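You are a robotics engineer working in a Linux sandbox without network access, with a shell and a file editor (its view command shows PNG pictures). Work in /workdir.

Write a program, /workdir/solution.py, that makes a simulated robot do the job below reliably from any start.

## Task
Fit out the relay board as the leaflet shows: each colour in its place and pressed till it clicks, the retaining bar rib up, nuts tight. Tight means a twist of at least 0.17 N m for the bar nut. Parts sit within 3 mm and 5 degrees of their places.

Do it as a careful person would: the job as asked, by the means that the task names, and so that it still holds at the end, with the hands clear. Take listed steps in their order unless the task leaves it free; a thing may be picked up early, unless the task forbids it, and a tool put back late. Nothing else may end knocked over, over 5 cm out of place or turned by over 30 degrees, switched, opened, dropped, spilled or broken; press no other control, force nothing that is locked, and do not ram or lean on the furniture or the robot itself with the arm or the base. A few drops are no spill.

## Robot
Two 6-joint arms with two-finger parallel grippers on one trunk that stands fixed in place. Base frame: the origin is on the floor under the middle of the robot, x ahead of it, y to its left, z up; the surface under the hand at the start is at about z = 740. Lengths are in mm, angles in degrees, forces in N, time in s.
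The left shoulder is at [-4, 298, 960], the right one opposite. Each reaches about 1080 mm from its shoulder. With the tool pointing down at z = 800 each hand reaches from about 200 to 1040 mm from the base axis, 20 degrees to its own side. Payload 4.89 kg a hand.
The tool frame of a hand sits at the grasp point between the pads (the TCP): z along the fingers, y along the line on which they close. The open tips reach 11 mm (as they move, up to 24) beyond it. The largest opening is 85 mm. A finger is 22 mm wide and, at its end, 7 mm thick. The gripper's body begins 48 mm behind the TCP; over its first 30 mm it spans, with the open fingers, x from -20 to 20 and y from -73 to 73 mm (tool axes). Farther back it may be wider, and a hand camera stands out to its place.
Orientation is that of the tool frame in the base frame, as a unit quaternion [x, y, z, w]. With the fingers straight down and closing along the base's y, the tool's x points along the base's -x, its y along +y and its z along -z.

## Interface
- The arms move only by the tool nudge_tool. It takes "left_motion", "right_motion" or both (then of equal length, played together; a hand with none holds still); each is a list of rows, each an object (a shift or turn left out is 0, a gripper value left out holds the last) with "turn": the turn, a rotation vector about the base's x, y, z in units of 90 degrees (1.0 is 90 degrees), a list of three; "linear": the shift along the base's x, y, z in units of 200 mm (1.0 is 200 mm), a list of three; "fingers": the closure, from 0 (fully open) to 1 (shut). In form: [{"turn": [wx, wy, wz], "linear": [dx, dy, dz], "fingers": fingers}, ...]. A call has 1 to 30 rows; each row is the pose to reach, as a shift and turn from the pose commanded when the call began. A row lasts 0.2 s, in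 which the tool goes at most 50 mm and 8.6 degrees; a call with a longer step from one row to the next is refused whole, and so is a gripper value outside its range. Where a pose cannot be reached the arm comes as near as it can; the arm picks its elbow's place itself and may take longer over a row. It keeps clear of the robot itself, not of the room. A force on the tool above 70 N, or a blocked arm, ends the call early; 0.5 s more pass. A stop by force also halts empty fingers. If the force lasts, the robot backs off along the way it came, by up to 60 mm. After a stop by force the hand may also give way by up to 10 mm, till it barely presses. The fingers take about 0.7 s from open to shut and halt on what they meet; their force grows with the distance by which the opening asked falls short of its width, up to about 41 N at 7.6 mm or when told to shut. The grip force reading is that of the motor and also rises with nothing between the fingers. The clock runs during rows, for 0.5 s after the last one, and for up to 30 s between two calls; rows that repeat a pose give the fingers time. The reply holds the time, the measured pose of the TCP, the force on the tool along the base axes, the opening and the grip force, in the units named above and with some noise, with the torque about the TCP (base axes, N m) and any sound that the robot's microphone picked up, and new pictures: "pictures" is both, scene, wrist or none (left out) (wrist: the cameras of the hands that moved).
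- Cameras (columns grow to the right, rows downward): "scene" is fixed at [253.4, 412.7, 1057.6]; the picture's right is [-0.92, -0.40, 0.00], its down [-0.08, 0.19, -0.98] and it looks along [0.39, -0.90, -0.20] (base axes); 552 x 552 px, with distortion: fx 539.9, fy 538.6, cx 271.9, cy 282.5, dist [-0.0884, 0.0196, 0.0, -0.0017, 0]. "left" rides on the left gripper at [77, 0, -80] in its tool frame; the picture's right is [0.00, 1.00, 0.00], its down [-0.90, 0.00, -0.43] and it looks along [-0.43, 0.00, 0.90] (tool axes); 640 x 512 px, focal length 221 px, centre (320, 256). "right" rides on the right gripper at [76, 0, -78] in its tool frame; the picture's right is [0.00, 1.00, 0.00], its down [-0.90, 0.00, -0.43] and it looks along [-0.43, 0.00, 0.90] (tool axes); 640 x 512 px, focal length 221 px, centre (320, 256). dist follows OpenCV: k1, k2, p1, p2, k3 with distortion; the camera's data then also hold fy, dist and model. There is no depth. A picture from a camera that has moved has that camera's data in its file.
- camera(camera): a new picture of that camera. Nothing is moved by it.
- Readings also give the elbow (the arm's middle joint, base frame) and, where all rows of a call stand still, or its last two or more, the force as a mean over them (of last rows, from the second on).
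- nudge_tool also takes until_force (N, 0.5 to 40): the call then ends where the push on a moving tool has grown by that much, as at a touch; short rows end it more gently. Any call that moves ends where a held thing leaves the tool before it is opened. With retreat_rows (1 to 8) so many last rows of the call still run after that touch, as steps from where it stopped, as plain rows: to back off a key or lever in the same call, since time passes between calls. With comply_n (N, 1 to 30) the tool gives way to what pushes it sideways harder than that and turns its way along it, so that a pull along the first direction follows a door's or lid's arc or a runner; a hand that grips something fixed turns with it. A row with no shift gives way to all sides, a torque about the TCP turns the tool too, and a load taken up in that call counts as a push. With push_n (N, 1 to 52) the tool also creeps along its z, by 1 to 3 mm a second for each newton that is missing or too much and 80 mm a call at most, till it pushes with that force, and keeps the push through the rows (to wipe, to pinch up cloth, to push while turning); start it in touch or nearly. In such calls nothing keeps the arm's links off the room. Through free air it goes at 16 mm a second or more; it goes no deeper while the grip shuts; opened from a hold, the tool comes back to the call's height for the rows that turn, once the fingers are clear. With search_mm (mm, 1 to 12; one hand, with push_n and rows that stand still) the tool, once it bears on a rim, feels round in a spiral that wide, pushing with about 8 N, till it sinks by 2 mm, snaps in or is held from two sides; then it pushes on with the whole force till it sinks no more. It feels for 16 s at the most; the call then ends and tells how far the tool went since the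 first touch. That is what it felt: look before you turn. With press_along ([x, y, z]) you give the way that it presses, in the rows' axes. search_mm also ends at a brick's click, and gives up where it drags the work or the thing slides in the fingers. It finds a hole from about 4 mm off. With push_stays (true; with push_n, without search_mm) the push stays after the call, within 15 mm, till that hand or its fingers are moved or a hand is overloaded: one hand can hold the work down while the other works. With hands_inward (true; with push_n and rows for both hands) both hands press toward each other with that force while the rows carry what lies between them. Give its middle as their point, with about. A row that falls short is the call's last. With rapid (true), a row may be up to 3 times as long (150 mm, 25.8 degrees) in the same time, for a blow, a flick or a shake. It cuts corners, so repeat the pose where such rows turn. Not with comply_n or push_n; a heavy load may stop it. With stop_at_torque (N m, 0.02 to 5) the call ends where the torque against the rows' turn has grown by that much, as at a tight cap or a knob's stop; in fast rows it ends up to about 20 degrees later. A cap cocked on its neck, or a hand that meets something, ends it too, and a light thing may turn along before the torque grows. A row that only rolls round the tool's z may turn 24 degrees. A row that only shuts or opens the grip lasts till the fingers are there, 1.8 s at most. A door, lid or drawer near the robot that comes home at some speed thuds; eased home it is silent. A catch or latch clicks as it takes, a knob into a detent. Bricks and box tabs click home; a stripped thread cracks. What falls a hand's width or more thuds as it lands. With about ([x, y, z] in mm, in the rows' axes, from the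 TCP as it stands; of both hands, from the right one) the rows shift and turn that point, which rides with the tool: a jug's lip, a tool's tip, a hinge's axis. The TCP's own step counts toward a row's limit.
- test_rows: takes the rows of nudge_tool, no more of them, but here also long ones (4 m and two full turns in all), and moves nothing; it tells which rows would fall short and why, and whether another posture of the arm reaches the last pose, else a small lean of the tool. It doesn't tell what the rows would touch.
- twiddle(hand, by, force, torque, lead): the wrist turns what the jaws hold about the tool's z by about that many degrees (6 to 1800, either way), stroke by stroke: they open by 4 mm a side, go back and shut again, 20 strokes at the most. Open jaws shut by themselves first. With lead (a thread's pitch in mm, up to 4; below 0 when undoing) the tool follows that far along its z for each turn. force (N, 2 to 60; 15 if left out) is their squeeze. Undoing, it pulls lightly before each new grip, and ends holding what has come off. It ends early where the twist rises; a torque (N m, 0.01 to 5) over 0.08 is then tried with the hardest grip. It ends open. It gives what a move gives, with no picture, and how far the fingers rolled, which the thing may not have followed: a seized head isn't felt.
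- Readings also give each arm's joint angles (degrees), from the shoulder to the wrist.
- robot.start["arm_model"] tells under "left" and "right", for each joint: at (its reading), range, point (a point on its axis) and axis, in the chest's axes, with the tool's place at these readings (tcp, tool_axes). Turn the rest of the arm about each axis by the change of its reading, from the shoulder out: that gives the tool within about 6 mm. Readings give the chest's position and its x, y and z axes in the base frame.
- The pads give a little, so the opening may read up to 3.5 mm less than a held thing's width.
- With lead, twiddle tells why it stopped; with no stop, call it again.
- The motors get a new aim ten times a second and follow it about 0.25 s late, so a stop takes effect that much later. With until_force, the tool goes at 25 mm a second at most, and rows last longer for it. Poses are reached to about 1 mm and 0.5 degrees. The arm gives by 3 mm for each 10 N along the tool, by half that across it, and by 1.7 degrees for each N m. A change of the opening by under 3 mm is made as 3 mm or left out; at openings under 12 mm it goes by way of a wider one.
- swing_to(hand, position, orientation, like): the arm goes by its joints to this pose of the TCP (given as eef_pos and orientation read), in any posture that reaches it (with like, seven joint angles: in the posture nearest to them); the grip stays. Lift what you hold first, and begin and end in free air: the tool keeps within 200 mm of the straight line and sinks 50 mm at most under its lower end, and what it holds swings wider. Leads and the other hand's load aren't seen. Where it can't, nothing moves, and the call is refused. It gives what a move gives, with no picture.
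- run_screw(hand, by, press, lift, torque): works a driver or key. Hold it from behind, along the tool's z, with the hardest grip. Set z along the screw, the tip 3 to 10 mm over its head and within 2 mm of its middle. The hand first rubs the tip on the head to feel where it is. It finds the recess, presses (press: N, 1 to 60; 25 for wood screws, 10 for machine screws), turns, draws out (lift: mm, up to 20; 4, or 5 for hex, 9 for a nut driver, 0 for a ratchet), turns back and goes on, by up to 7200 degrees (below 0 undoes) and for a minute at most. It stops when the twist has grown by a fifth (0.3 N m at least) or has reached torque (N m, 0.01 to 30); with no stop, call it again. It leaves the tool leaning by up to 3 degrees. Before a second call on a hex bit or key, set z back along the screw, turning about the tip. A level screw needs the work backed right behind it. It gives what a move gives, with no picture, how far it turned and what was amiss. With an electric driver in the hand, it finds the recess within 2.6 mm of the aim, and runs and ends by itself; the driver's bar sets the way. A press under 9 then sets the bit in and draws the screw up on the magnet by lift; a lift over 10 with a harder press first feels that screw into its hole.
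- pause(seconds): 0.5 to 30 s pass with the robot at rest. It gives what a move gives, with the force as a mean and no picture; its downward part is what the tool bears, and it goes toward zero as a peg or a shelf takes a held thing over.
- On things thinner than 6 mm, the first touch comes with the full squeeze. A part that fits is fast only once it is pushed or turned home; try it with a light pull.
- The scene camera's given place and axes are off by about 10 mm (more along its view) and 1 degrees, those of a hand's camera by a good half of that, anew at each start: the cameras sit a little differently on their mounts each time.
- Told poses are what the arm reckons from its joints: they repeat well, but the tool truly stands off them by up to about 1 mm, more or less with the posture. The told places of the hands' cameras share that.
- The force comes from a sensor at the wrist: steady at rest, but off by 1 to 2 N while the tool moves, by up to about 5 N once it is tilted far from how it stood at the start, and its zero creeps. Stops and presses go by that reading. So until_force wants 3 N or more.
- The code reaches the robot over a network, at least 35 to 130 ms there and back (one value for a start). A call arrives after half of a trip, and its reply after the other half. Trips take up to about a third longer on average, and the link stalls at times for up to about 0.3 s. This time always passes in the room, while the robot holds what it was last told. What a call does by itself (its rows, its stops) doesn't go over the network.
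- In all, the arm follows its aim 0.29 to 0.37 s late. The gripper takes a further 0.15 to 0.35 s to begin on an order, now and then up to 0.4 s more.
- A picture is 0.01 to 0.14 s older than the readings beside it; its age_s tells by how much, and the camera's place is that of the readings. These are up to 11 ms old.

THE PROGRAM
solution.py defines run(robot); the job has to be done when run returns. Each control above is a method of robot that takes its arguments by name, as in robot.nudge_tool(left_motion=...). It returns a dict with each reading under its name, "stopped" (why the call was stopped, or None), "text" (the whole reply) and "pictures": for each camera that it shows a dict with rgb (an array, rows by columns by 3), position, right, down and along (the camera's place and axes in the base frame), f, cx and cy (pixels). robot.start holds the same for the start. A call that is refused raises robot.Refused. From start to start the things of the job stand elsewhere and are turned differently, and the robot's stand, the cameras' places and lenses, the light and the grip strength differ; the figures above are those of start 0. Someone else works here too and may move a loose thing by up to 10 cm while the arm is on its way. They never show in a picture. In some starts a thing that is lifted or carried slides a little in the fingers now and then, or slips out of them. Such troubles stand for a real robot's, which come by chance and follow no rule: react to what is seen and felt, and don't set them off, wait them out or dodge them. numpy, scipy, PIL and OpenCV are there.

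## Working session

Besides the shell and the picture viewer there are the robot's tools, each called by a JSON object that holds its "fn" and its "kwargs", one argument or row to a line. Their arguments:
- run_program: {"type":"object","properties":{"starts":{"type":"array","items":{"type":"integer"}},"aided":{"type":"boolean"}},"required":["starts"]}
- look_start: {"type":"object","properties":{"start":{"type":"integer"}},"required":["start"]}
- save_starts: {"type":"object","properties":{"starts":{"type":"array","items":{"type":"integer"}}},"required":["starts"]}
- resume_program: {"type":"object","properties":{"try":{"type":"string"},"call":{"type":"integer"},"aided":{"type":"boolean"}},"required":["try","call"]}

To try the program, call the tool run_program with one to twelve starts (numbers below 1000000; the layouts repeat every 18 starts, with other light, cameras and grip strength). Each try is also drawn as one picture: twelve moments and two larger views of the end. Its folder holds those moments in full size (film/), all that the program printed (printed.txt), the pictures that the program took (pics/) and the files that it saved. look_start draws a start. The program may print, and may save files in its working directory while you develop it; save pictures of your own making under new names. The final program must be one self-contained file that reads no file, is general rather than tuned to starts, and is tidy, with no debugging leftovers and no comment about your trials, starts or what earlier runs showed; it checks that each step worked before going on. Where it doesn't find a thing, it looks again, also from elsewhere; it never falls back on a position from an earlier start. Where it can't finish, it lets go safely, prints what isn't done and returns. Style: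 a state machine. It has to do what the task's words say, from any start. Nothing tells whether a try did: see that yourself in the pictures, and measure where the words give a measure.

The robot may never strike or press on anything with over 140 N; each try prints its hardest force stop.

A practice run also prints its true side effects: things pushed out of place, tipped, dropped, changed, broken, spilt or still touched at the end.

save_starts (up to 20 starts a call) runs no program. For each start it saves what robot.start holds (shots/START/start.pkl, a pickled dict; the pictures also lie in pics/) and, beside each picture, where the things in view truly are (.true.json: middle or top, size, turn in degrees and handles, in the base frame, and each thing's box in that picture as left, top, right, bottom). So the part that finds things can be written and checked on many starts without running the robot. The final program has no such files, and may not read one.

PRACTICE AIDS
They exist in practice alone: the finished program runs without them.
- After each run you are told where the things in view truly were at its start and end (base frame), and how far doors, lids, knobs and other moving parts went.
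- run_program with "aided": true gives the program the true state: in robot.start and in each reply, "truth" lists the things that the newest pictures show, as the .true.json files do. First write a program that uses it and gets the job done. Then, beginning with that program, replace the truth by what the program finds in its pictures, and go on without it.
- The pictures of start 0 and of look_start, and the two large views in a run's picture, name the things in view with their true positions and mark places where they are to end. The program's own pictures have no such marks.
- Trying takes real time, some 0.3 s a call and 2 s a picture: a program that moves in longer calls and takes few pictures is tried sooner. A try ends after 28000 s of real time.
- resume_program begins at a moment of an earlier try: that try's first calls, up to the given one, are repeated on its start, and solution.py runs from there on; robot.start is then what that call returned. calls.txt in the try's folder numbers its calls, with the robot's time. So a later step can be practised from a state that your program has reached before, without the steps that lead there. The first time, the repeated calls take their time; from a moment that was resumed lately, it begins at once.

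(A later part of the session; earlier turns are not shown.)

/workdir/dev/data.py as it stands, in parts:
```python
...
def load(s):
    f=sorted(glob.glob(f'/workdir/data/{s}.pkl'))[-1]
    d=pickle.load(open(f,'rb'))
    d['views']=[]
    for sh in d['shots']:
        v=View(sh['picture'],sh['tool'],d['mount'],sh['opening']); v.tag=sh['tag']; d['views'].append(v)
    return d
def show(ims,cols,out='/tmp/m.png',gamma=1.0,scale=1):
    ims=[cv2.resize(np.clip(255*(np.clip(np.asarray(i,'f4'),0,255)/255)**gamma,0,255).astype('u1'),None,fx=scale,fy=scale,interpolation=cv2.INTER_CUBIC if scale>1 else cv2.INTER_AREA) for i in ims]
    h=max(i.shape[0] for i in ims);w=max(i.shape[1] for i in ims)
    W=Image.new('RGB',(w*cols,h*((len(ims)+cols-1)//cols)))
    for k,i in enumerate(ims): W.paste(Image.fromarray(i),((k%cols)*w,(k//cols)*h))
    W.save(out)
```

View /tmp/m.png

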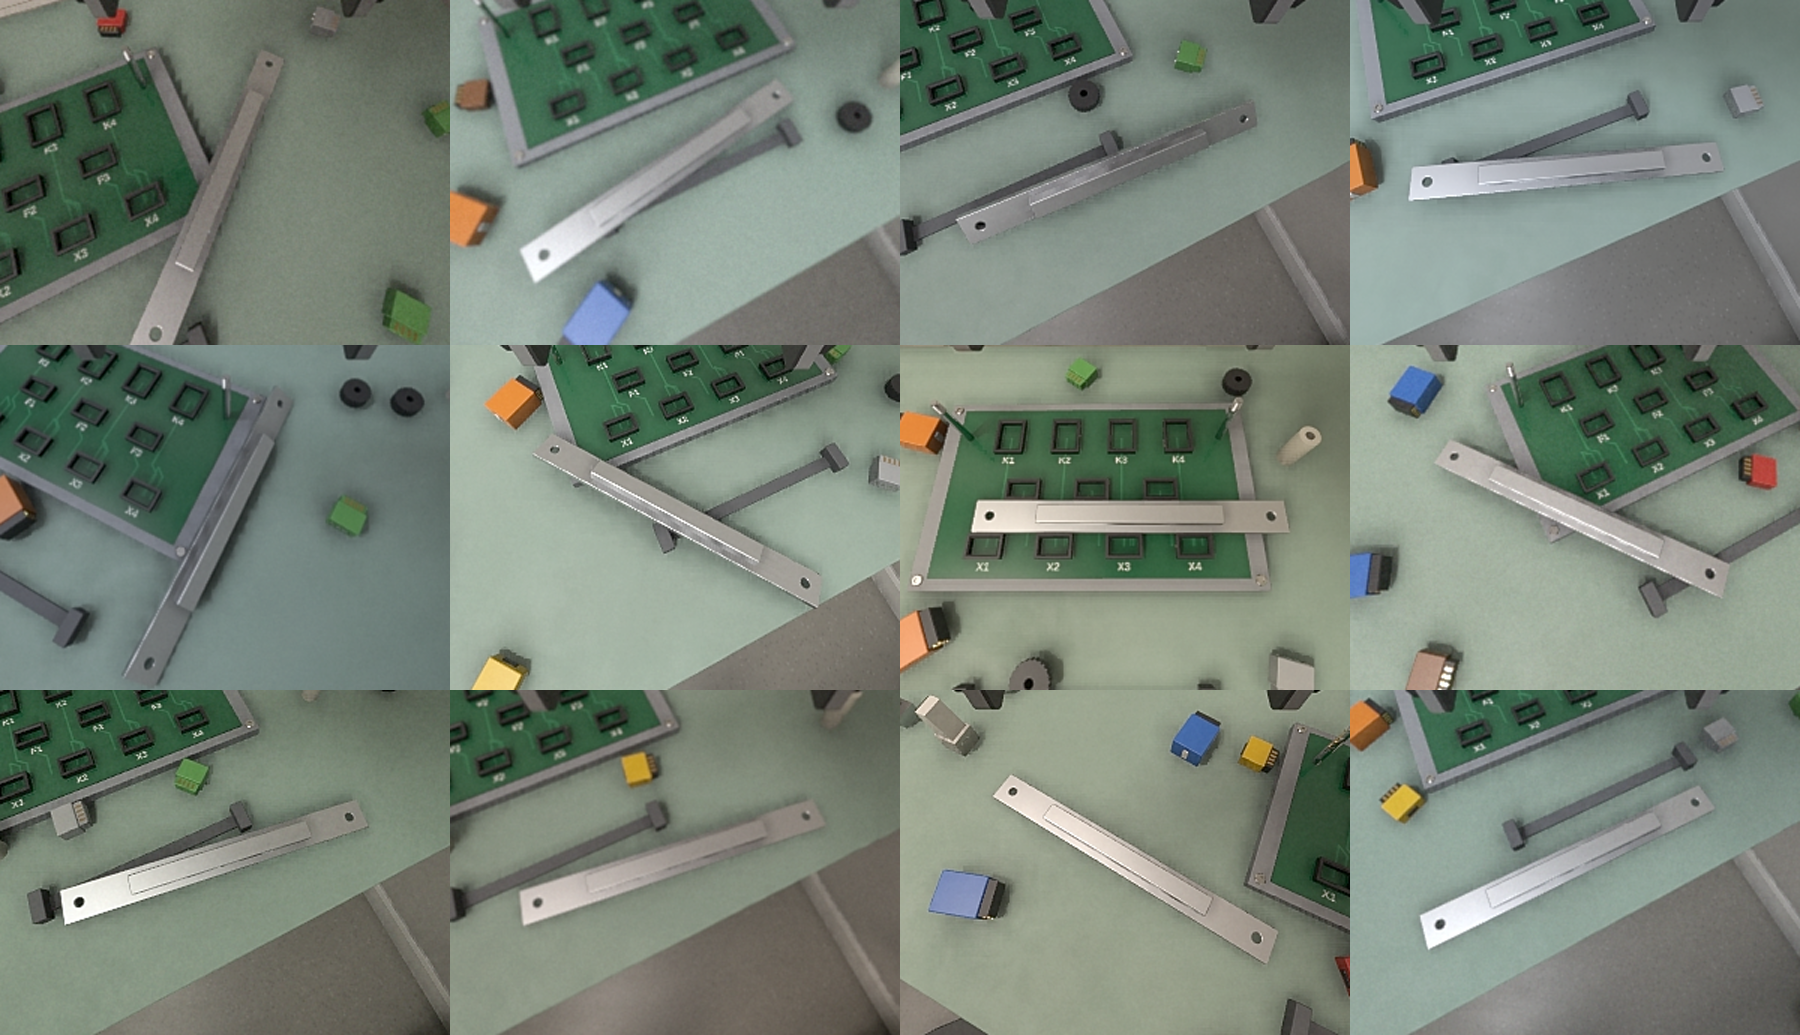

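```bash
cd /workdir; ls; ls dev dev/src; wc -l dev/src/*; cat dev/build.sh
```

```text
data
dev
pics
runs
shots
solution.py
start0
dev:
base.py
board0.pkl
build.sh
collect.py
core.py
data.py
fitboard.py
mont.py
src
t1.py
t2.py
t3.py
t4.py
t5.py
t6.py
t7.py

dev/src:
10_geometry.py
20_arm.py
30_view.py
40_board.py
50_scene.py
60_plan.py
  120 dev/src/10_geometry.py
  194 dev/src/20_arm.py
   50 dev/src/30_view.py
  141 dev/src/40_board.py
    3 dev/src/50_scene.py
   98 dev/src/60_plan.py
  606 total
#!/bin/bash
# usage: build.sh [extra.py]   -> solution.py (with the extra appended) and dev/core.py
cd /workdir
cat dev/src/*.py > dev/core.py
cat dev/core.py "$@" > solution.py
```

```bash
cd /workdir; cat dev/src/10_geometry.py dev/src/20_arm.py dev/src/30_view.py
```

```text
"""Fit out the relay board as its leaflet shows.

One arm does the job and the other is parked.  The board is found first and serves to calibrate
the hand camera.  The table is then surveyed, and a state machine takes the leaflet's steps in
their order: look at the part, stand it up on a free spot if it needs that, take it from above,
fit it, and check the result.  Lengths are in mm and angles in degrees; poses are 4 x 4 matrices.
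"""
import functools
import itertools
import math
from dataclasses import dataclass, field

import cv2
import numpy as np
from scipy import ndimage
from scipy.optimize import least_squares
from scipy.spatial.transform import Rotation


# ---------------------------------------------------------------------------------- geometry

X, Y, Z = np.eye(3)


class Trouble(Exception):
    """A step did not work."""


def shift(x=0.0, y=0.0, z=0.0):
    """Pure translations; the arguments broadcast."""
    offset = np.stack(np.broadcast_arrays(x, y, z), -1)
    pose = np.tile(np.eye(4), offset.shape[:-1] + (1, 1))
    pose[..., :3, 3] = offset
    return pose


def spin(vector):
    """Pure rotations from rotation vectors."""
    vector = np.asarray(vector, float)
    pose = np.tile(np.eye(4), vector.shape[:-1] + (1, 1))
    matrix = Rotation.from_rotvec(vector.reshape(-1, 3), degrees=True).as_matrix()
    pose[..., :3, :3] = matrix.reshape(vector.shape[:-1] + (3, 3))
    return pose


def turn(axis, angle):
    """Pure rotations about one axis; the angle broadcasts."""
    return spin(np.asarray(angle, float)[..., None] * axis)


def frame(x_axis, y_axis, z_axis, origin):
    pose = shift(*np.moveaxis(np.asarray(origin, float), -1, 0))
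    pose[..., :3, :3] = np.stack([x_axis, y_axis, z_axis], -1)
    return pose


def invert(pose):
    return np.linalg.inv(pose)


def place(pose, points):
    """Points (n x 3) carried by one pose or by a stack of poses."""
    return points @ np.swapaxes(pose[..., :3, :3], -1, -2) + pose[..., None, :3, 3]


def origin(pose):
    return pose[..., :3, 3]


def heading(pose):
    return np.degrees(np.arctan2(pose[..., 1, 0], pose[..., 0, 0]))


def turn_between(first, second):
    """The rotation vector that leads from one pose to the other."""
    return Rotation.from_matrix(second[:3, :3] @ first[:3, :3].T).as_rotvec(degrees=True)


def length(vectors):
    return np.linalg.norm(vectors, axis=-1)


def unit(vectors):
    return vectors / np.maximum(length(vectors)[..., None], 1e-9)


def dot(first, second):
    return (first * second).sum(-1)


def grid(*axes):
    """Every combination of the given values, as one array for each axis."""
    return [axis.ravel() for axis in np.meshgrid(*axes, indexing='ij')]


def rectangle(half_x, half_y, z=0.0):
    return np.array([[-half_x, -half_y, z], [half_x, -half_y, z],
                     [half_x, half_y, z], [-half_x, half_y, z]])


def circle(radius, z=0.0, sides=20):
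    angles = np.arange(sides) * 2 * np.pi / sides
    return np.c_[radius * np.cos(angles), radius * np.sin(angles), np.full(sides, z)]


def skin(first, second, spacing):
    """Points all over the convex solid that lies between two matching outlines."""
    def line(a, b):
        return np.linspace(a, b, math.ceil(length(b - a).max() / spacing) + 1)

    patches = [line(line(first[k - 1], first[k]), np.linspace(
        second[k - 1], second[k], len(line(first[k - 1], first[k])))) for k in range(len(first))]
    for outline in (first, second):
        rim = np.vstack([line(outline[k - 1], outline[k]) for k in range(len(outline))])
        patches.append(line(rim, np.broadcast_to(outline.mean(0), rim.shape)))
    points = np.vstack([patch.reshape(-1, 3) for patch in patches])
    return points[np.unique(np.round(points / (0.6 * spacing)), axis=0, return_index=True)[1]]


DOWN = turn(Y, 180.0)


# -------------------------------------------------------------------------------------- arms

FULL_OPENING = 85.0


def tip_reach(opening):
    """How far the fingertips reach beyond the TCP; the fingers ride on 57.5 mm links."""
    return math.sqrt(57.5 ** 2 - (opening / 2 - 5.7) ** 2) - 33.2


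def finger_solids(opening):
    """The pads and their backs, each as the two outlines that it lies between."""
    inner, tip = opening / 2, tip_reach(opening)

    def section(half_x, near, far, z):
        return rectangle(half_x, (far - near) / 2, z) + Y * (inner + (near + far) / 2)

    solids = [(section(11, 0, 7.5, tip), section(11, 0, 7.5, tip - 38)),
              (section(8, 5, 8, tip - 14), section(13.5, 2, 20, tip - 42))]
    return solids + [(a * [1, -1, 1], b * [1, -1, 1]) for a, b in solids]


def body_solids(opening):
    """The finger links and the gripper's body."""
    inner, tip = opening / 2, tip_reach(opening)
    link = (rectangle(19.5, 15.5, tip - 41) + Y * (inner + 16.5), rectangle(19.5, 30, -90) + Y * 39)
    return [link, (link[0] * [1, -1, 1], link[1] * [1, -1, 1]),
            (rectangle(20, 30, -48), rectangle(30, 36, -78)),
            (circle(39, -78, 12), circle(40, -150, 12))]


def camera_solid():
    """The hand camera's case, with room for how differently it may sit."""
    seat = shift(77, 0, -80) @ turn(Y, -25.5)
    return place(seat, rectangle(15, 15, 2)), place(seat, rectangle(15, 15, -38))


@functools.cache
def hand_points(opening):
    """Points all over the fingers, and all over the rest of the hand."""
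    return (np.vstack([skin(*solid, 2.5) for solid in finger_solids(opening)]),
            np.vstack([skin(*solid, 8.0) for solid in body_solids(opening) + [camera_solid()]]))


class Arm:
    """One arm: its kinematics, its last readings and its motion."""

    def __init__(self, robot, hand):
        self.robot, self.hand = robot, hand
        model = robot.start['arm_model'][hand]
        points, axes = np.array(model['point']), np.array(model['axis'])
        self.chest = frame(*np.array(robot.start['chest axes']), robot.start['chest position'])
        self.side = 1.0 if hand == 'right' else -1.0
        self.shoulder = place(self.chest, points[:1])[0]
        self.upper_arm = length(np.cross(points[3] - points[1], axes[1]))
        self.forearm = length(np.cross(points[4] - points[3], axes[1]))
        self.wrist_width = (points[5] - points[4]) @ axes[1]
        self.wrist_length = length(np.cross(points[6] - points[5], axes[6]))
        self.tool_length = (np.array(model['tcp']) - points[5]) @ np.array(model['tool_axes'][2])
        self.offset = (points[5] - points[0]) @ axes[1]
        self.limits = np.array(model['range'])[[0, 1, 3, 4, 5, 6]] + [3.0, -3.0]
        self.limits[2, 0], self.limits[4] = 12.0, (22.0, 158.0)
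        self.read(robot.start)
        picture = robot.start['pictures'][hand]
        camera = frame(picture['right'], picture['down'], picture['along'], picture['position'])
        self.told_mount = invert(self.pose) @ camera
        self.mount = self.told_mount.copy()

    # readings

    def read(self, reply):
        self.reply = reply
        self.pose = shift(*reply[self.hand + '_eef_pos'])
        self.pose[:3, :3] = Rotation.from_quat(reply[self.hand + '_orientation']).as_matrix()
        self.opening = reply[self.hand + '_opening']
        self.force = np.array(reply[self.hand + '_contact_force'])
        return reply

    def view(self, reply=None):
        """The hand camera's picture in a reply (the last one if none is given)."""
        picture = (reply or self.reply)['pictures'][self.hand]
        axes = np.c_[picture['right'], picture['down'], picture['along']]
        tool = self.pose.copy()
        tool[:3, :3] = Rotation.from_matrix(axes @ self.told_mount[:3, :3].T).as_matrix()
        return View(picture, tool, self.mount, self.opening)

    # kinematics

    def wrist_axes(self, position, direction):
        """The wrist's centre, the axis of the pitch joints and the axis of joint 5."""
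        centre = position - self.tool_length * direction
        out = centre - self.shoulder
        radius = np.maximum(length(out[..., :2]), abs(self.offset) + 1)
        bearing = np.arctan2(out[..., 1], out[..., 0]) - np.arcsin(self.offset / radius)
        pitch_axis = np.stack([-np.sin(bearing), np.cos(bearing), 0 * bearing], -1)
        return centre, pitch_axis, unit(np.cross(pitch_axis, direction))

    def solve(self, pose):
        """Joint angles, whether they are in range, and points along the links."""
        direction = pose[..., :3, 2]
        centre, pitch_axis, back = self.wrist_axes(origin(pose), direction)
        ahead = np.cross(pitch_axis, Z)
        wrist_2 = centre + self.wrist_length * back
        wrist_1 = wrist_2 - self.wrist_width * pitch_axis
        out, up = dot(wrist_1 - self.shoulder, ahead), (wrist_1 - self.shoulder)[..., 2]
        cosine = (out ** 2 + up ** 2 - self.upper_arm ** 2 - self.forearm ** 2) / (
            2 * self.upper_arm * self.forearm)
        bend = np.arccos(np.clip(cosine, -1, 1))
        lift = np.arctan2(out, up) - np.arctan2(
            self.forearm * np.sin(bend), self.upper_arm + self.forearm * np.cos(bend))
        roll = np.arctan2(dot(np.cross(back, pose[..., :3, 0]), direction),
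                          dot(back, pose[..., :3, 0]))
        joints = np.degrees(np.stack([
            self.side * np.arctan2(ahead[..., 1], ahead[..., 0]), lift, bend,
            lift + bend + np.arctan2(-back[..., 2], -dot(back, ahead)),
            np.arccos(np.clip(self.side * dot(pitch_axis, direction), -1, 1)),
            self.side * roll], -1))
        in_range = ((joints > self.limits[:, 0]) & (joints < self.limits[:, 1])).all(-1)
        elbow = wrist_1 - self.forearm * (np.sin(lift + bend)[..., None] * ahead
                                          + np.cos(lift + bend)[..., None] * Z)
        cap = wrist_1 - 20 * self.side * pitch_axis
        links = np.concatenate([
            np.linspace(elbow, wrist_1, 8, axis=-2), np.linspace(cap, wrist_2, 4, axis=-2),
            np.linspace(wrist_2 + 10 * back, centre - 10 * back, 4, axis=-2),
            np.linspace(centre - 20 * direction, centre + 70 * direction, 3, axis=-2)], -2)
        return joints, in_range & (cosine < 1), links

    def blend(self, first, second, fractions):
        """Poses between two poses: straight for the TCP, and even for the last joint."""
        t = np.asarray(fractions, float)[:, None]
        position = origin(first) * (1 - t) + origin(second) * t
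        axis = np.cross(first[:3, 2], second[:3, 2])
        angle = math.degrees(math.atan2(length(axis), first[:3, 2] @ second[:3, 2]))
        direction = turn(unit(axis), angle * t[:, 0])[:, :3, :3] @ first[:3, 2]
        rolls = self.solve(np.array([first, second]))[0][:, 5]
        roll = np.radians(self.side * (rolls[0] * (1 - t) + rolls[1] * t))
        back = self.wrist_axes(position, direction)[2]
        x_axis = np.cos(roll) * back + np.sin(roll) * np.cross(direction, back)
        return frame(x_axis, np.cross(direction, x_axis), direction, position)

    def trace(self, first, second, step, angle=7.5):
        """The poses after the first up to the second, in steps no longer than those given."""
        fine = self.blend(first, second, np.linspace(0, 1, 13))
        sweep = 12 * max(length(turn_between(a, b)) for a, b in zip(fine, fine[1:]))
        count = max(math.ceil(max(length(origin(second) - origin(first)) / step, sweep / angle)), 1)
        return self.blend(first, second, np.arange(1, count + 1) / count)

    # motion

    def call(self, poses, fingers=None, **options):
        """One call of nudge_tool; the poses count from the pose that was last read."""
        rows = [{'linear': ((origin(pose) - origin(self.pose)) / 200).tolist(),
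                 'turn': (turn_between(self.pose, pose) / 90).tolist()} for pose in poses]
        if fingers is not None:
            rows = [dict(row, fingers=fingers) for row in rows]
        return self.read(self.robot.nudge_tool(**{self.hand + '_motion': rows}, **options))

    def follow(self, poses, opening=None, look=False):
        """Go through poses, a row for each.  With look, come to rest and return a view."""
        poses = list(poses) + [poses[-1]] * (2 if look else 0)
        fingers = None if opening is None else closure(opening)
        while poses:
            count = len(poses) if len(poses) <= 23 else min(22, len(poses) - 4)
            batch, poses = poses[:count], poses[count:]
            options = {'pictures': 'wrist'} if look and not poses else {}
            reply = self.call(batch, fingers, **options)
            if reply['stopped']:
                raise Trouble('a move was stopped: ' + reply['stopped'])
            if length(origin(self.pose) - origin(batch[-1])) > 12:
                raise Trouble('a move fell short')
        return self.view() if look else None

    def move(self, pose, step=12.0, **options):
        """A straight move."""
        return self.follow(self.trace(self.pose, pose, step), **options)

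    def look(self):
        return self.follow([self.pose], look=True)

    def set_fingers(self, opening, **options):
        self.call([self.pose] * 3, closure(opening), **options)

    def touch(self, depth, force=4.0):
        """Sink by up to depth, and tell whether something was met."""
        count = min(30, math.ceil(depth / 1.5))
        poses = shift(z=-np.linspace(0, depth, count + 1)[1:]) @ self.pose
        return bool(self.call(poses, until_force=force)['stopped'])


def closure(opening):
    return float(np.interp(opening, [0, 17.1, 27.9, 42, 63.9, FULL_OPENING],
                           [1, 0.8, 0.67, 0.5, 0.25, 0]))


# ------------------------------------------------------------------------------------- views

def sample(image, pixels, fill=0.0):
    """An image's values at fractional pixels of any shape."""
    flat = pixels.reshape(-1, 2).astype(np.float32)
    padded = np.pad(flat, ((0, -len(flat) % 1024), (0, 0))).reshape(-1, 1024, 2)
    values = cv2.remap(image, padded, None, cv2.INTER_LINEAR, borderValue=(fill,) * 4)
    return values.reshape(-1, *image.shape[2:])[:len(flat)].reshape(
        pixels.shape[:-1] + image.shape[2:])


def fill_hull(image, pixels, value):
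    """Paint the convex hull of fractional pixels."""
    hull = cv2.convexHull(np.round(np.clip(pixels, -5000, 5000) * 16).astype(np.int32))
    cv2.fillConvexPoly(image, hull, value, cv2.LINE_8, 4)


def disc(radius):
    size = 2 * int(round(radius)) + 1
    return cv2.getStructuringElement(cv2.MORPH_ELLIPSE, (size, size))


class View:
    """A picture from a hand camera, with the pose of the tool that carried it."""

    def __init__(self, picture, tool, mount, opening):
        self.rgb = np.asarray(picture['rgb'], np.float32)
        self.focal = picture['f']
        self.centre = np.array([picture['cx'], picture['cy']]) - 0.5
        self.tool, self.opening = tool, opening
        self.set_mount(mount)

    def set_mount(self, mount):
        """Place the camera on the tool, and work out which pixels the hand leaves free."""
        self.camera = self.tool @ mount
        self.eye = origin(self.camera)
        hand = np.zeros(self.rgb.shape[:2], np.uint8)
        for solid in finger_solids(self.opening) + body_solids(self.opening):
            fill_hull(hand, self.project(place(self.tool, np.vstack(solid))), 1)
        self.free = 1 - cv2.dilate(hand, disc(4)).astype(np.float32)

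    def project(self, points, camera=None):
        camera = self.camera if camera is None else camera
        local = (points - origin(camera)) @ camera[:3, :3]
        return self.focal * local[..., :2] / np.maximum(local[..., 2:], 1.0) + self.centre

    def sees(self, points):
        return sample(self.free, self.project(points)) > 0.99
```

```bash
cd /workdir; cat dev/src/40_board.py dev/src/50_scene.py dev/src/60_plan.py dev/collect.py dev/data.py
```

```text
# ------------------------------------------------------------------------------------- board
# The board's frame lies on the middle of its face, with x toward the relays and y to the left.

BOARD_HEIGHT = 14.0
BOARD_HALF = (77.0, 130.0)
CIRCUIT_HALF = (70.0, 118.0)
RIM_HEIGHT, RIM_WIDTH = 6.5, 3.2
STUD_HEIGHT = 62.0
STUDS = [np.array([42.2, y, 0.0]) for y in (108.0, -108.0)]


@dataclass
class Socket:
    name: str
    kind: str
    centre: np.ndarray
    half: tuple


SOCKETS = [Socket(f'{letter}{k + 1}', kind, np.array([x, ((count - 1) / 2 - k) * pitch, 0]), half)
           for letter, kind, count, x, pitch, half in (
               ('K', 'relay', 4, 42.2, 48.0, (15.0, 11.9)),
               ('F', 'fuse', 3, -4.7, 55.0, (8.1, 13.0)),
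               ('X', 'terminal', 4, -47.4, 52.0, (8.8, 13.2))) for k in range(count)]


def board_guesses(views, middle, span, level, cell, count=1):
    """The likeliest poses of the board, by matching its green face in a map of the table."""
    steps = np.arange(-span, span + 1, cell)
    points = np.stack(np.meshgrid(middle[0] + steps, middle[1] + steps, [level]), -1)[:, :, 0]
    total, seen = 0.0, 0.0
    for view in views:
        pixels = view.project(points)
        red, green, blue = np.moveaxis(sample(view.rgb, pixels), -1, 0)
        weight = sample(view.free, pixels) * (green > 30) / length(points - view.eye) ** 4
        total, seen = total + weight * (green - (red + blue) / 2) / (green + 10), seen + weight
    greenness = total / np.maximum(seen, 1e-20)
    greenness[seen == 0] = np.median(greenness[seen > 0])
    greenness = np.clip(greenness, -0.05, 0.5).astype(np.float32)
    half = int(160 / cell)
    best = np.full(greenness.shape, -1.0)
    best_angle = np.zeros(greenness.shape)
    for angle in np.arange(-180.0, 180.0, cell):
        pattern = np.full((2 * half + 1,) * 2, 0.13, np.float32)
        layers = [(rectangle(*BOARD_HALF), 0.0), (rectangle(*CIRCUIT_HALF), 0.35)]
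        for socket in SOCKETS:
            layers += [(rectangle(*socket.half) + socket.centre, 0.0),
                       (rectangle(*np.subtract(socket.half, 4.5)) + socket.centre, 0.3)]
        for outline, value in layers:
            fill_hull(pattern, place(turn(Z, angle), outline)[:, :2] / cell + half, value)
        padded = np.pad(greenness, half, constant_values=np.median(greenness))
        match = cv2.matchTemplate(padded, cv2.GaussianBlur(pattern, (0, 0), 1.0),
                                  cv2.TM_CCOEFF_NORMED)
        best_angle[match > best] = angle
        best = np.maximum(best, match)
    guesses = []
    for _ in range(count):
        index = np.unravel_index(best.argmax(), best.shape)
        guesses.append(shift(*points[index]) @ turn(Z, best_angle[index]))
        best[length(points - points[index]) < 120] = -1
    return guesses


def match_socket(view, board, socket, reach):
    """The pixel of an empty socket's middle, and how well the picture matches there."""
    pose, fine = board @ shift(*socket.centre), 6
    inner = np.subtract(socket.half, RIM_WIDTH)
    rings = [place(pose, rectangle(*half, z)) for half in (socket.half, inner)
             for z in (0.0, RIM_HEIGHT)]
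    pixels = view.project(np.array(rings))
    low = np.floor(pixels.min((0, 1))).astype(int) - 3
    size = np.ceil(pixels.max((0, 1))).astype(int) + 4 - low
    window = (slice(low[1] - reach, low[1] + size[1] + reach),
              slice(low[0] - reach, low[0] + size[0] + reach))
    if (low < reach).any() or (low + size + reach > view.rgb.shape[1::-1]).any() \
            or view.free[window].min() < 1:
        return None, 0.0
    outer_foot, outer_top, inner_foot, inner_top = (pixels - low + 0.5) * fine - 0.5
    pattern = np.ones(size[::-1] * fine, np.float32)
    for first, second, shade in ((outer_foot, outer_top, 0.0), (inner_foot, inner_top, 0.0),
                                 (outer_top, inner_top, 0.4)):
        for k in range(4):
            fill_hull(pattern, np.array([first[k - 1], first[k], second[k], second[k - 1]]), shade)
    pattern = cv2.GaussianBlur(cv2.resize(pattern, size, interpolation=cv2.INTER_AREA), (0, 0), 1.2)
    match = cv2.matchTemplate(view.rgb[window][..., 1].copy(), pattern, cv2.TM_CCOEFF_NORMED)
    row, column = np.unravel_index(match.argmax(), match.shape)
    if not (0 < row < 2 * reach and 0 < column < 2 * reach):
        return None, 0.0
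    peak = [at + 0.5 * (before - after) / (before - 2 * top + after) for at, (before, top, after)
            in ((column, match[row, column - 1:column + 2]), (row, match[row - 1:row + 2, column]))]
    return view.project(origin(pose) + Z * RIM_HEIGHT / 2) + peak - reach, match.max()


def socket_sightings(view, board, reach):
    """The empty sockets that a view shows well: their middles on the board, and their pixels."""
    matches = [(socket, *match_socket(view, board, socket, reach)) for socket in SOCKETS]
    good = [(socket.centre + Z * RIM_HEIGHT / 2, pixel) for socket, pixel, quality in matches
            if quality > 0.6]
    return np.reshape([g[0] for g in good], (-1, 3)), np.reshape([g[1] for g in good], (-1, 2))


def board_in_view(view, board, reach=7):
    """The board's pose as one view has it, and on how many sockets that rests."""
    for reach in (reach, 3):
        points, pixels = socket_sightings(view, board, reach)
        if len(points) < 4:
            return board, 0

        def moved(change, start=board):
            return start @ shift(*change[:3]) @ turn(Z, change[3])

        fit = least_squares(lambda c: (view.project(place(moved(c), points)) - pixels).ravel(),
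                            np.zeros(4), loss='cauchy', f_scale=0.7)
        board = moved(fit.x)
    return board, int((length(fit.fun.reshape(-1, 2)) < 1.5).sum())


def calibrate(views, boards, mount):
    """The camera's mount and the board's pose that agree best with all views of the sockets."""
    board, start = boards[0], mount
    for _ in range(3):
        sightings = [socket_sightings(view, own, 3) for view, own in zip(views, boards)]

        def moved(change, mount=mount, board=board):
            return (mount @ shift(*change[:3]) @ spin(change[3:6]),
                    board @ shift(*change[6:9]) @ turn(Z, change[9]))

        def errors(change):
            seat, pose = moved(change)
            misses = [(view.project(place(pose, points), view.tool @ seat) - pixels).ravel()
                      for view, (points, pixels) in zip(views, sightings)]
            return np.concatenate(misses + [(origin(seat) - origin(start)) / 40])

        fit = least_squares(errors, np.zeros(10), loss='soft_l1', f_scale=0.4)
        mount, board = moved(fit.x)
        for view in views:
            view.set_mount(mount)
        boards = [board] * len(views)
    return mount, board, float(np.median(np.abs(fit.fun)))

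MAP_LOW = np.array([-420, -560])
MAP_SIZE = np.array([920, 1360])


# ---------------------------------------------------------------------------------- planning

class Space:
    """Heights over the table and the walls round it: tells where the hand and the arm fit."""

    def __init__(self, table, heights, walls):
        self.to_table, self.heights, self.walls = invert(table), heights, walls
        self.level = origin(table)[2]
        self.grown = {}

    def heights_within(self, radius):
        """The greatest height within a radius of each cell."""
        if radius not in self.grown:
            grown = self.heights
            for _ in range(int(radius // 5)):
                grown = cv2.dilate(grown, disc(5))
            self.grown[radius] = cv2.dilate(grown, disc(radius % 5))
        return self.grown[radius]

    def holds(self, points, radius, headroom):
        """Whether all points of a set (the last axis but one) keep their distance."""
        local = place(self.to_table, points)
        cells = np.clip(np.round(local[..., :2] - MAP_LOW).astype(int), 0, MAP_SIZE - 1)
        above = local[..., 2] > self.heights_within(radius)[cells[..., 0], cells[..., 1]] + headroom
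        back, right, left = self.walls
        inside = (local[..., 0] < back - radius) & (local[..., 1] > right + radius) & (
            local[..., 1] < left - radius)
        return (above & inside).all(-1)

    def admits(self, arm, poses, opening, margin, load=None):
        """Which tool poses the arm can take, with a margin round the fingers and their load."""
        fingers, body = hand_points(round(opening))
        headroom = 1.4 if margin < 8 else margin
        _, good, links = arm.solve(poses)
        good[good] = self.holds(links[good], 46, 46)
        tests = [(body, margin + 4, min(margin + 3, 10)), (fingers, margin, headroom)]
        for points, radius, above in tests + ([] if load is None else [(load, margin, headroom)]):
            for stride in (13, 1):
                for some in np.array_split(np.flatnonzero(good), len(good) // 300 + 1):
                    good[some] = self.holds(place(poses[some], points[::stride]), radius, above)
        return good


def route(arm, space, start, goal, opening, load=None):
    """Rows for a free way between two poses: up, across as low as will do, and down."""
    def raised(pose, height):
        return shift(z=max(space.level + height - origin(pose)[2], 0)) @ pose

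    def across(first, second):
        return space.admits(arm, arm.trace(first, second, 12, 5), opening, 12, load).all()

    def rows(*keys):
        keys = [start, *keys, goal]
        legs = [arm.trace(a, b, 45 if 0 < k < len(keys) - 2 else 28)
                for k, (a, b) in enumerate(zip(keys, keys[1:])) if not np.allclose(a, b)]
        return np.concatenate(legs) if legs else goal[None]

    heights = (45, 65, 90, 120, 160, 210, 270)
    for via_hub in (False, True):
        for height in heights:
            first, last = raised(start, height), raised(goal, height)
            upright = np.concatenate([arm.trace(start, first, 10), arm.trace(last, goal, 10)])
            if not arm.solve(upright)[1].all() or not space.holds(
                    arm.solve(upright)[2] + Z * 200, 42, 0).all():
                continue
            if not via_hub and across(first, last):
                return rows(first, last)
            for pull in (0.8, 0.6) if via_hub else ():
                middle = arm.blend(first, last, [0.5])[0]
                hub = upright_near(arm, middle, pull, space.level + height)
                if across(first, hub) and across(hub, last):
                    return rows(first, hub, last)
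    return None


def upright_near(arm, pose, pull, height):
    """A pose with the tool straight down, drawn in from a given pose toward the arm's middle."""
    out = origin(pose) - arm.shoulder
    ahead = unit(unit(out * [1, 1, 0]) + (1 - pull) * 2 * X)
    spot = arm.shoulder + ahead * max(pull * length(out[:2]), 450)
    roll = -arm.side * arm.solve(pose)[0][5]
    bearing = math.degrees(math.atan2(ahead[1], ahead[0]) - math.asin(
        arm.offset / length((spot - arm.shoulder)[:2])))
    return shift(spot[0], spot[1], height) @ turn(Z, bearing + roll) @ DOWN


def viewpoints(arm, target, distance, yaws, pitches, rolls=(0.0,)):
    """Tool poses that show a target in the free part of the picture, and their angles."""
    yaw, pitch, roll = grid(yaws, pitches, rolls)
    tools = turn(Z, yaw) @ turn(X, roll) @ turn(Y, -pitch) @ DOWN
    spot = origin(arm.mount) + distance * unit(np.array([-0.2, 0.0, 1.0]))
    return shift(*target) @ tools @ shift(*-spot), yaw, pitch, roll


def wrap(angle):
    return (angle + 180) % 360 - 180

import pickle, time
def run(robot):
    np.set_printoptions(precision=2, suppress=True, linewidth=150)
    arms = [Arm(robot, h) for h in ('right', 'left')]
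    truth = {}
    for t in robot.start['truth']: truth[(t['name'], tuple(t['centre']))] = t
    board = board_guesses([a.view() for a in arms], (650, 0), 750, 754, 5.0)[0]
    if abs(heading(board)) > 100: board = board @ turn(Z, 180)
    arms.sort(key=lambda a: length(origin(board) - a.shoulder)); arm, idle = arms
    print(arm.hand, origin(board), heading(board))
    def mkspace():
        H = np.full(MAP_SIZE, 66, np.float32)
        x = np.arange(MAP_SIZE[0]) + MAP_LOW[0]
        H[:] = np.maximum(H, np.clip((x - 170) * 1.6, 0, 240)[:, None])
        return Space(board @ shift(z=-14), H, (480, -435, 2000))
    space = mkspace()
    for spot in ([380, -420 * idle.side, 1050], [330, -330 * idle.side, 1050], [380, -200 * idle.side, 1050]):
        way = route(idle, space, idle.pose, shift(*spot) @ DOWN, 85)
        if way is not None: idle.follow(way); break
    arm.read(idle.reply)
    shots = []
    def look(target, dist, yaw, pitch, tag):
        poses, y, p, r = viewpoints(arm, target, dist, yaw + np.arange(-180, 180, 15), pitch + np.array([0, 10, 20, 30, 45]), (0, 15, -15, 30, -30))
        cost = abs(wrap(y - yaw)) / 4 + abs(p - pitch) + abs(r)
        good = space.admits(arm, poses, 85, 12)
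        for k in np.flatnonzero(good)[np.argsort(cost[good])][:6]:
            way = route(arm, space, arm.pose, poses[k], 85)
            if way is not None:
                v = arm.follow(way, look=True)
                shots.append(dict(tag=tag, picture=arm.reply['pictures'][arm.hand], tool=v.tool, opening=v.opening))
                if cost[k] > 0: print(tag, 'cost', cost[k])
                return v
        print('no view', tag)
    h = heading(board)
    v = look(origin(board), 260, h, 0, 'board')
    board = board_guesses([v], origin(board), 190, 754, 2.0)[0]
    print([board_in_view(v, board @ turn(Z, a))[1] for a in (0, 180)])
    if abs(heading(board)) > 100: board = board @ turn(Z, 180)
    board, n = board_in_view(v, board); print(n, origin(board), heading(board))
    views, boards = [v], [board]
    for yaw, pitch in ((-80, 20), (-140, 0), (0, 22), (0, -20), (80, 20), (130, 0)):
        v = look(origin(board), 205, h + yaw, pitch, 'board')
        if v:
            b, n = board_in_view(v, board, 14); print(n, origin(b))
            if n >= 4: views.append(v); boards.append(b)
    arm.mount, board, err = calibrate(views, boards, arm.mount)
    print('cal', origin(arm.mount), turn_between(arm.told_mount, arm.mount), origin(board), heading(board), err)
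    space = mkspace()
    for x, y in ((-130, 0), (-130, 250), (10, 270), (140, 250), (150, 0), (140, -250), (10, -270), (-130, -250)):
        look(place(board, np.array([[x, y, -14.]]))[0], 280, h, 0 if x < 100 else 10, 'survey')
    things = sorted(truth.values(), key=lambda t: math.atan2(*(np.array(t['centre']) - origin(board))[1::-1]))
    for k, t in enumerate(things):
        look(np.array(t['centre']), 260 if 'bar' in t['name'] and 'nut' not in t['name'] else 185, h + 25 * (k % 3 - 1), 0, t['name'])
    look(place(board, np.array([[240., 0, 70]]))[0], 260, h, 45, 'leaflet')
    pickle.dump(dict(shots=shots, mount=arm.mount, told=arm.told_mount, board=board, truth=things, hand=arm.hand), open('shots.pkl', 'wb'))
import sys, glob, pickle, time; sys.path.insert(0,'/workdir/dev')
from core import *
from PIL import Image
np.set_printoptions(precision=2,suppress=True,linewidth=170)
def load(s):
    f=sorted(glob.glob(f'/workdir/data/{s}.pkl'))[-1]
    d=pickle.load(open(f,'rb'))
    d['views']=[]
    for sh in d['shots']:
        v=View(sh['picture'],sh['tool'],d['mount'],sh['opening']); v.tag=sh['tag']; d['views'].append(v)
    return d
def show(ims,cols,out='/tmp/m.png',gamma=1.0,scale=1):
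    ims=[cv2.resize(np.clip(255*(np.clip(np.asarray(i,'f4'),0,255)/255)**gamma,0,255).astype('u1'),None,fx=scale,fy=scale,interpolation=cv2.INTER_CUBIC if scale>1 else cv2.INTER_AREA) for i in ims]
    h=max(i.shape[0] for i in ims);w=max(i.shape[1] for i in ims)
    W=Image.new('RGB',(w*cols,h*((len(ims)+cols-1)//cols)))
    for k,i in enumerate(ims): W.paste(Image.fromarray(i),((k%cols)*w,(k//cols)*h))
    W.save(out)
```

```bash
cd /workdir; cat > /tmp/a.py <<'E'
from data import *
d=load(0)
for t in d['truth']: print(t)
vs=[v for v in d['views'] if v.tag=='survey']
show([v.rgb for v in vs[:6]],3,gamma=0.9)
E
PYTHONPATH=dev python3 /tmp/a.py
```

```text
Traceback (most recent call last):
  File "/tmp/a.py", line 1, in <module>
    from data import *
  File "/workdir/dev/data.py", line 2, in <module>
    from core import *
  File "/workdir/dev/core.py", line 13, in <module>
    import cv2
ModuleNotFoundError: No module named 'cv2'
```

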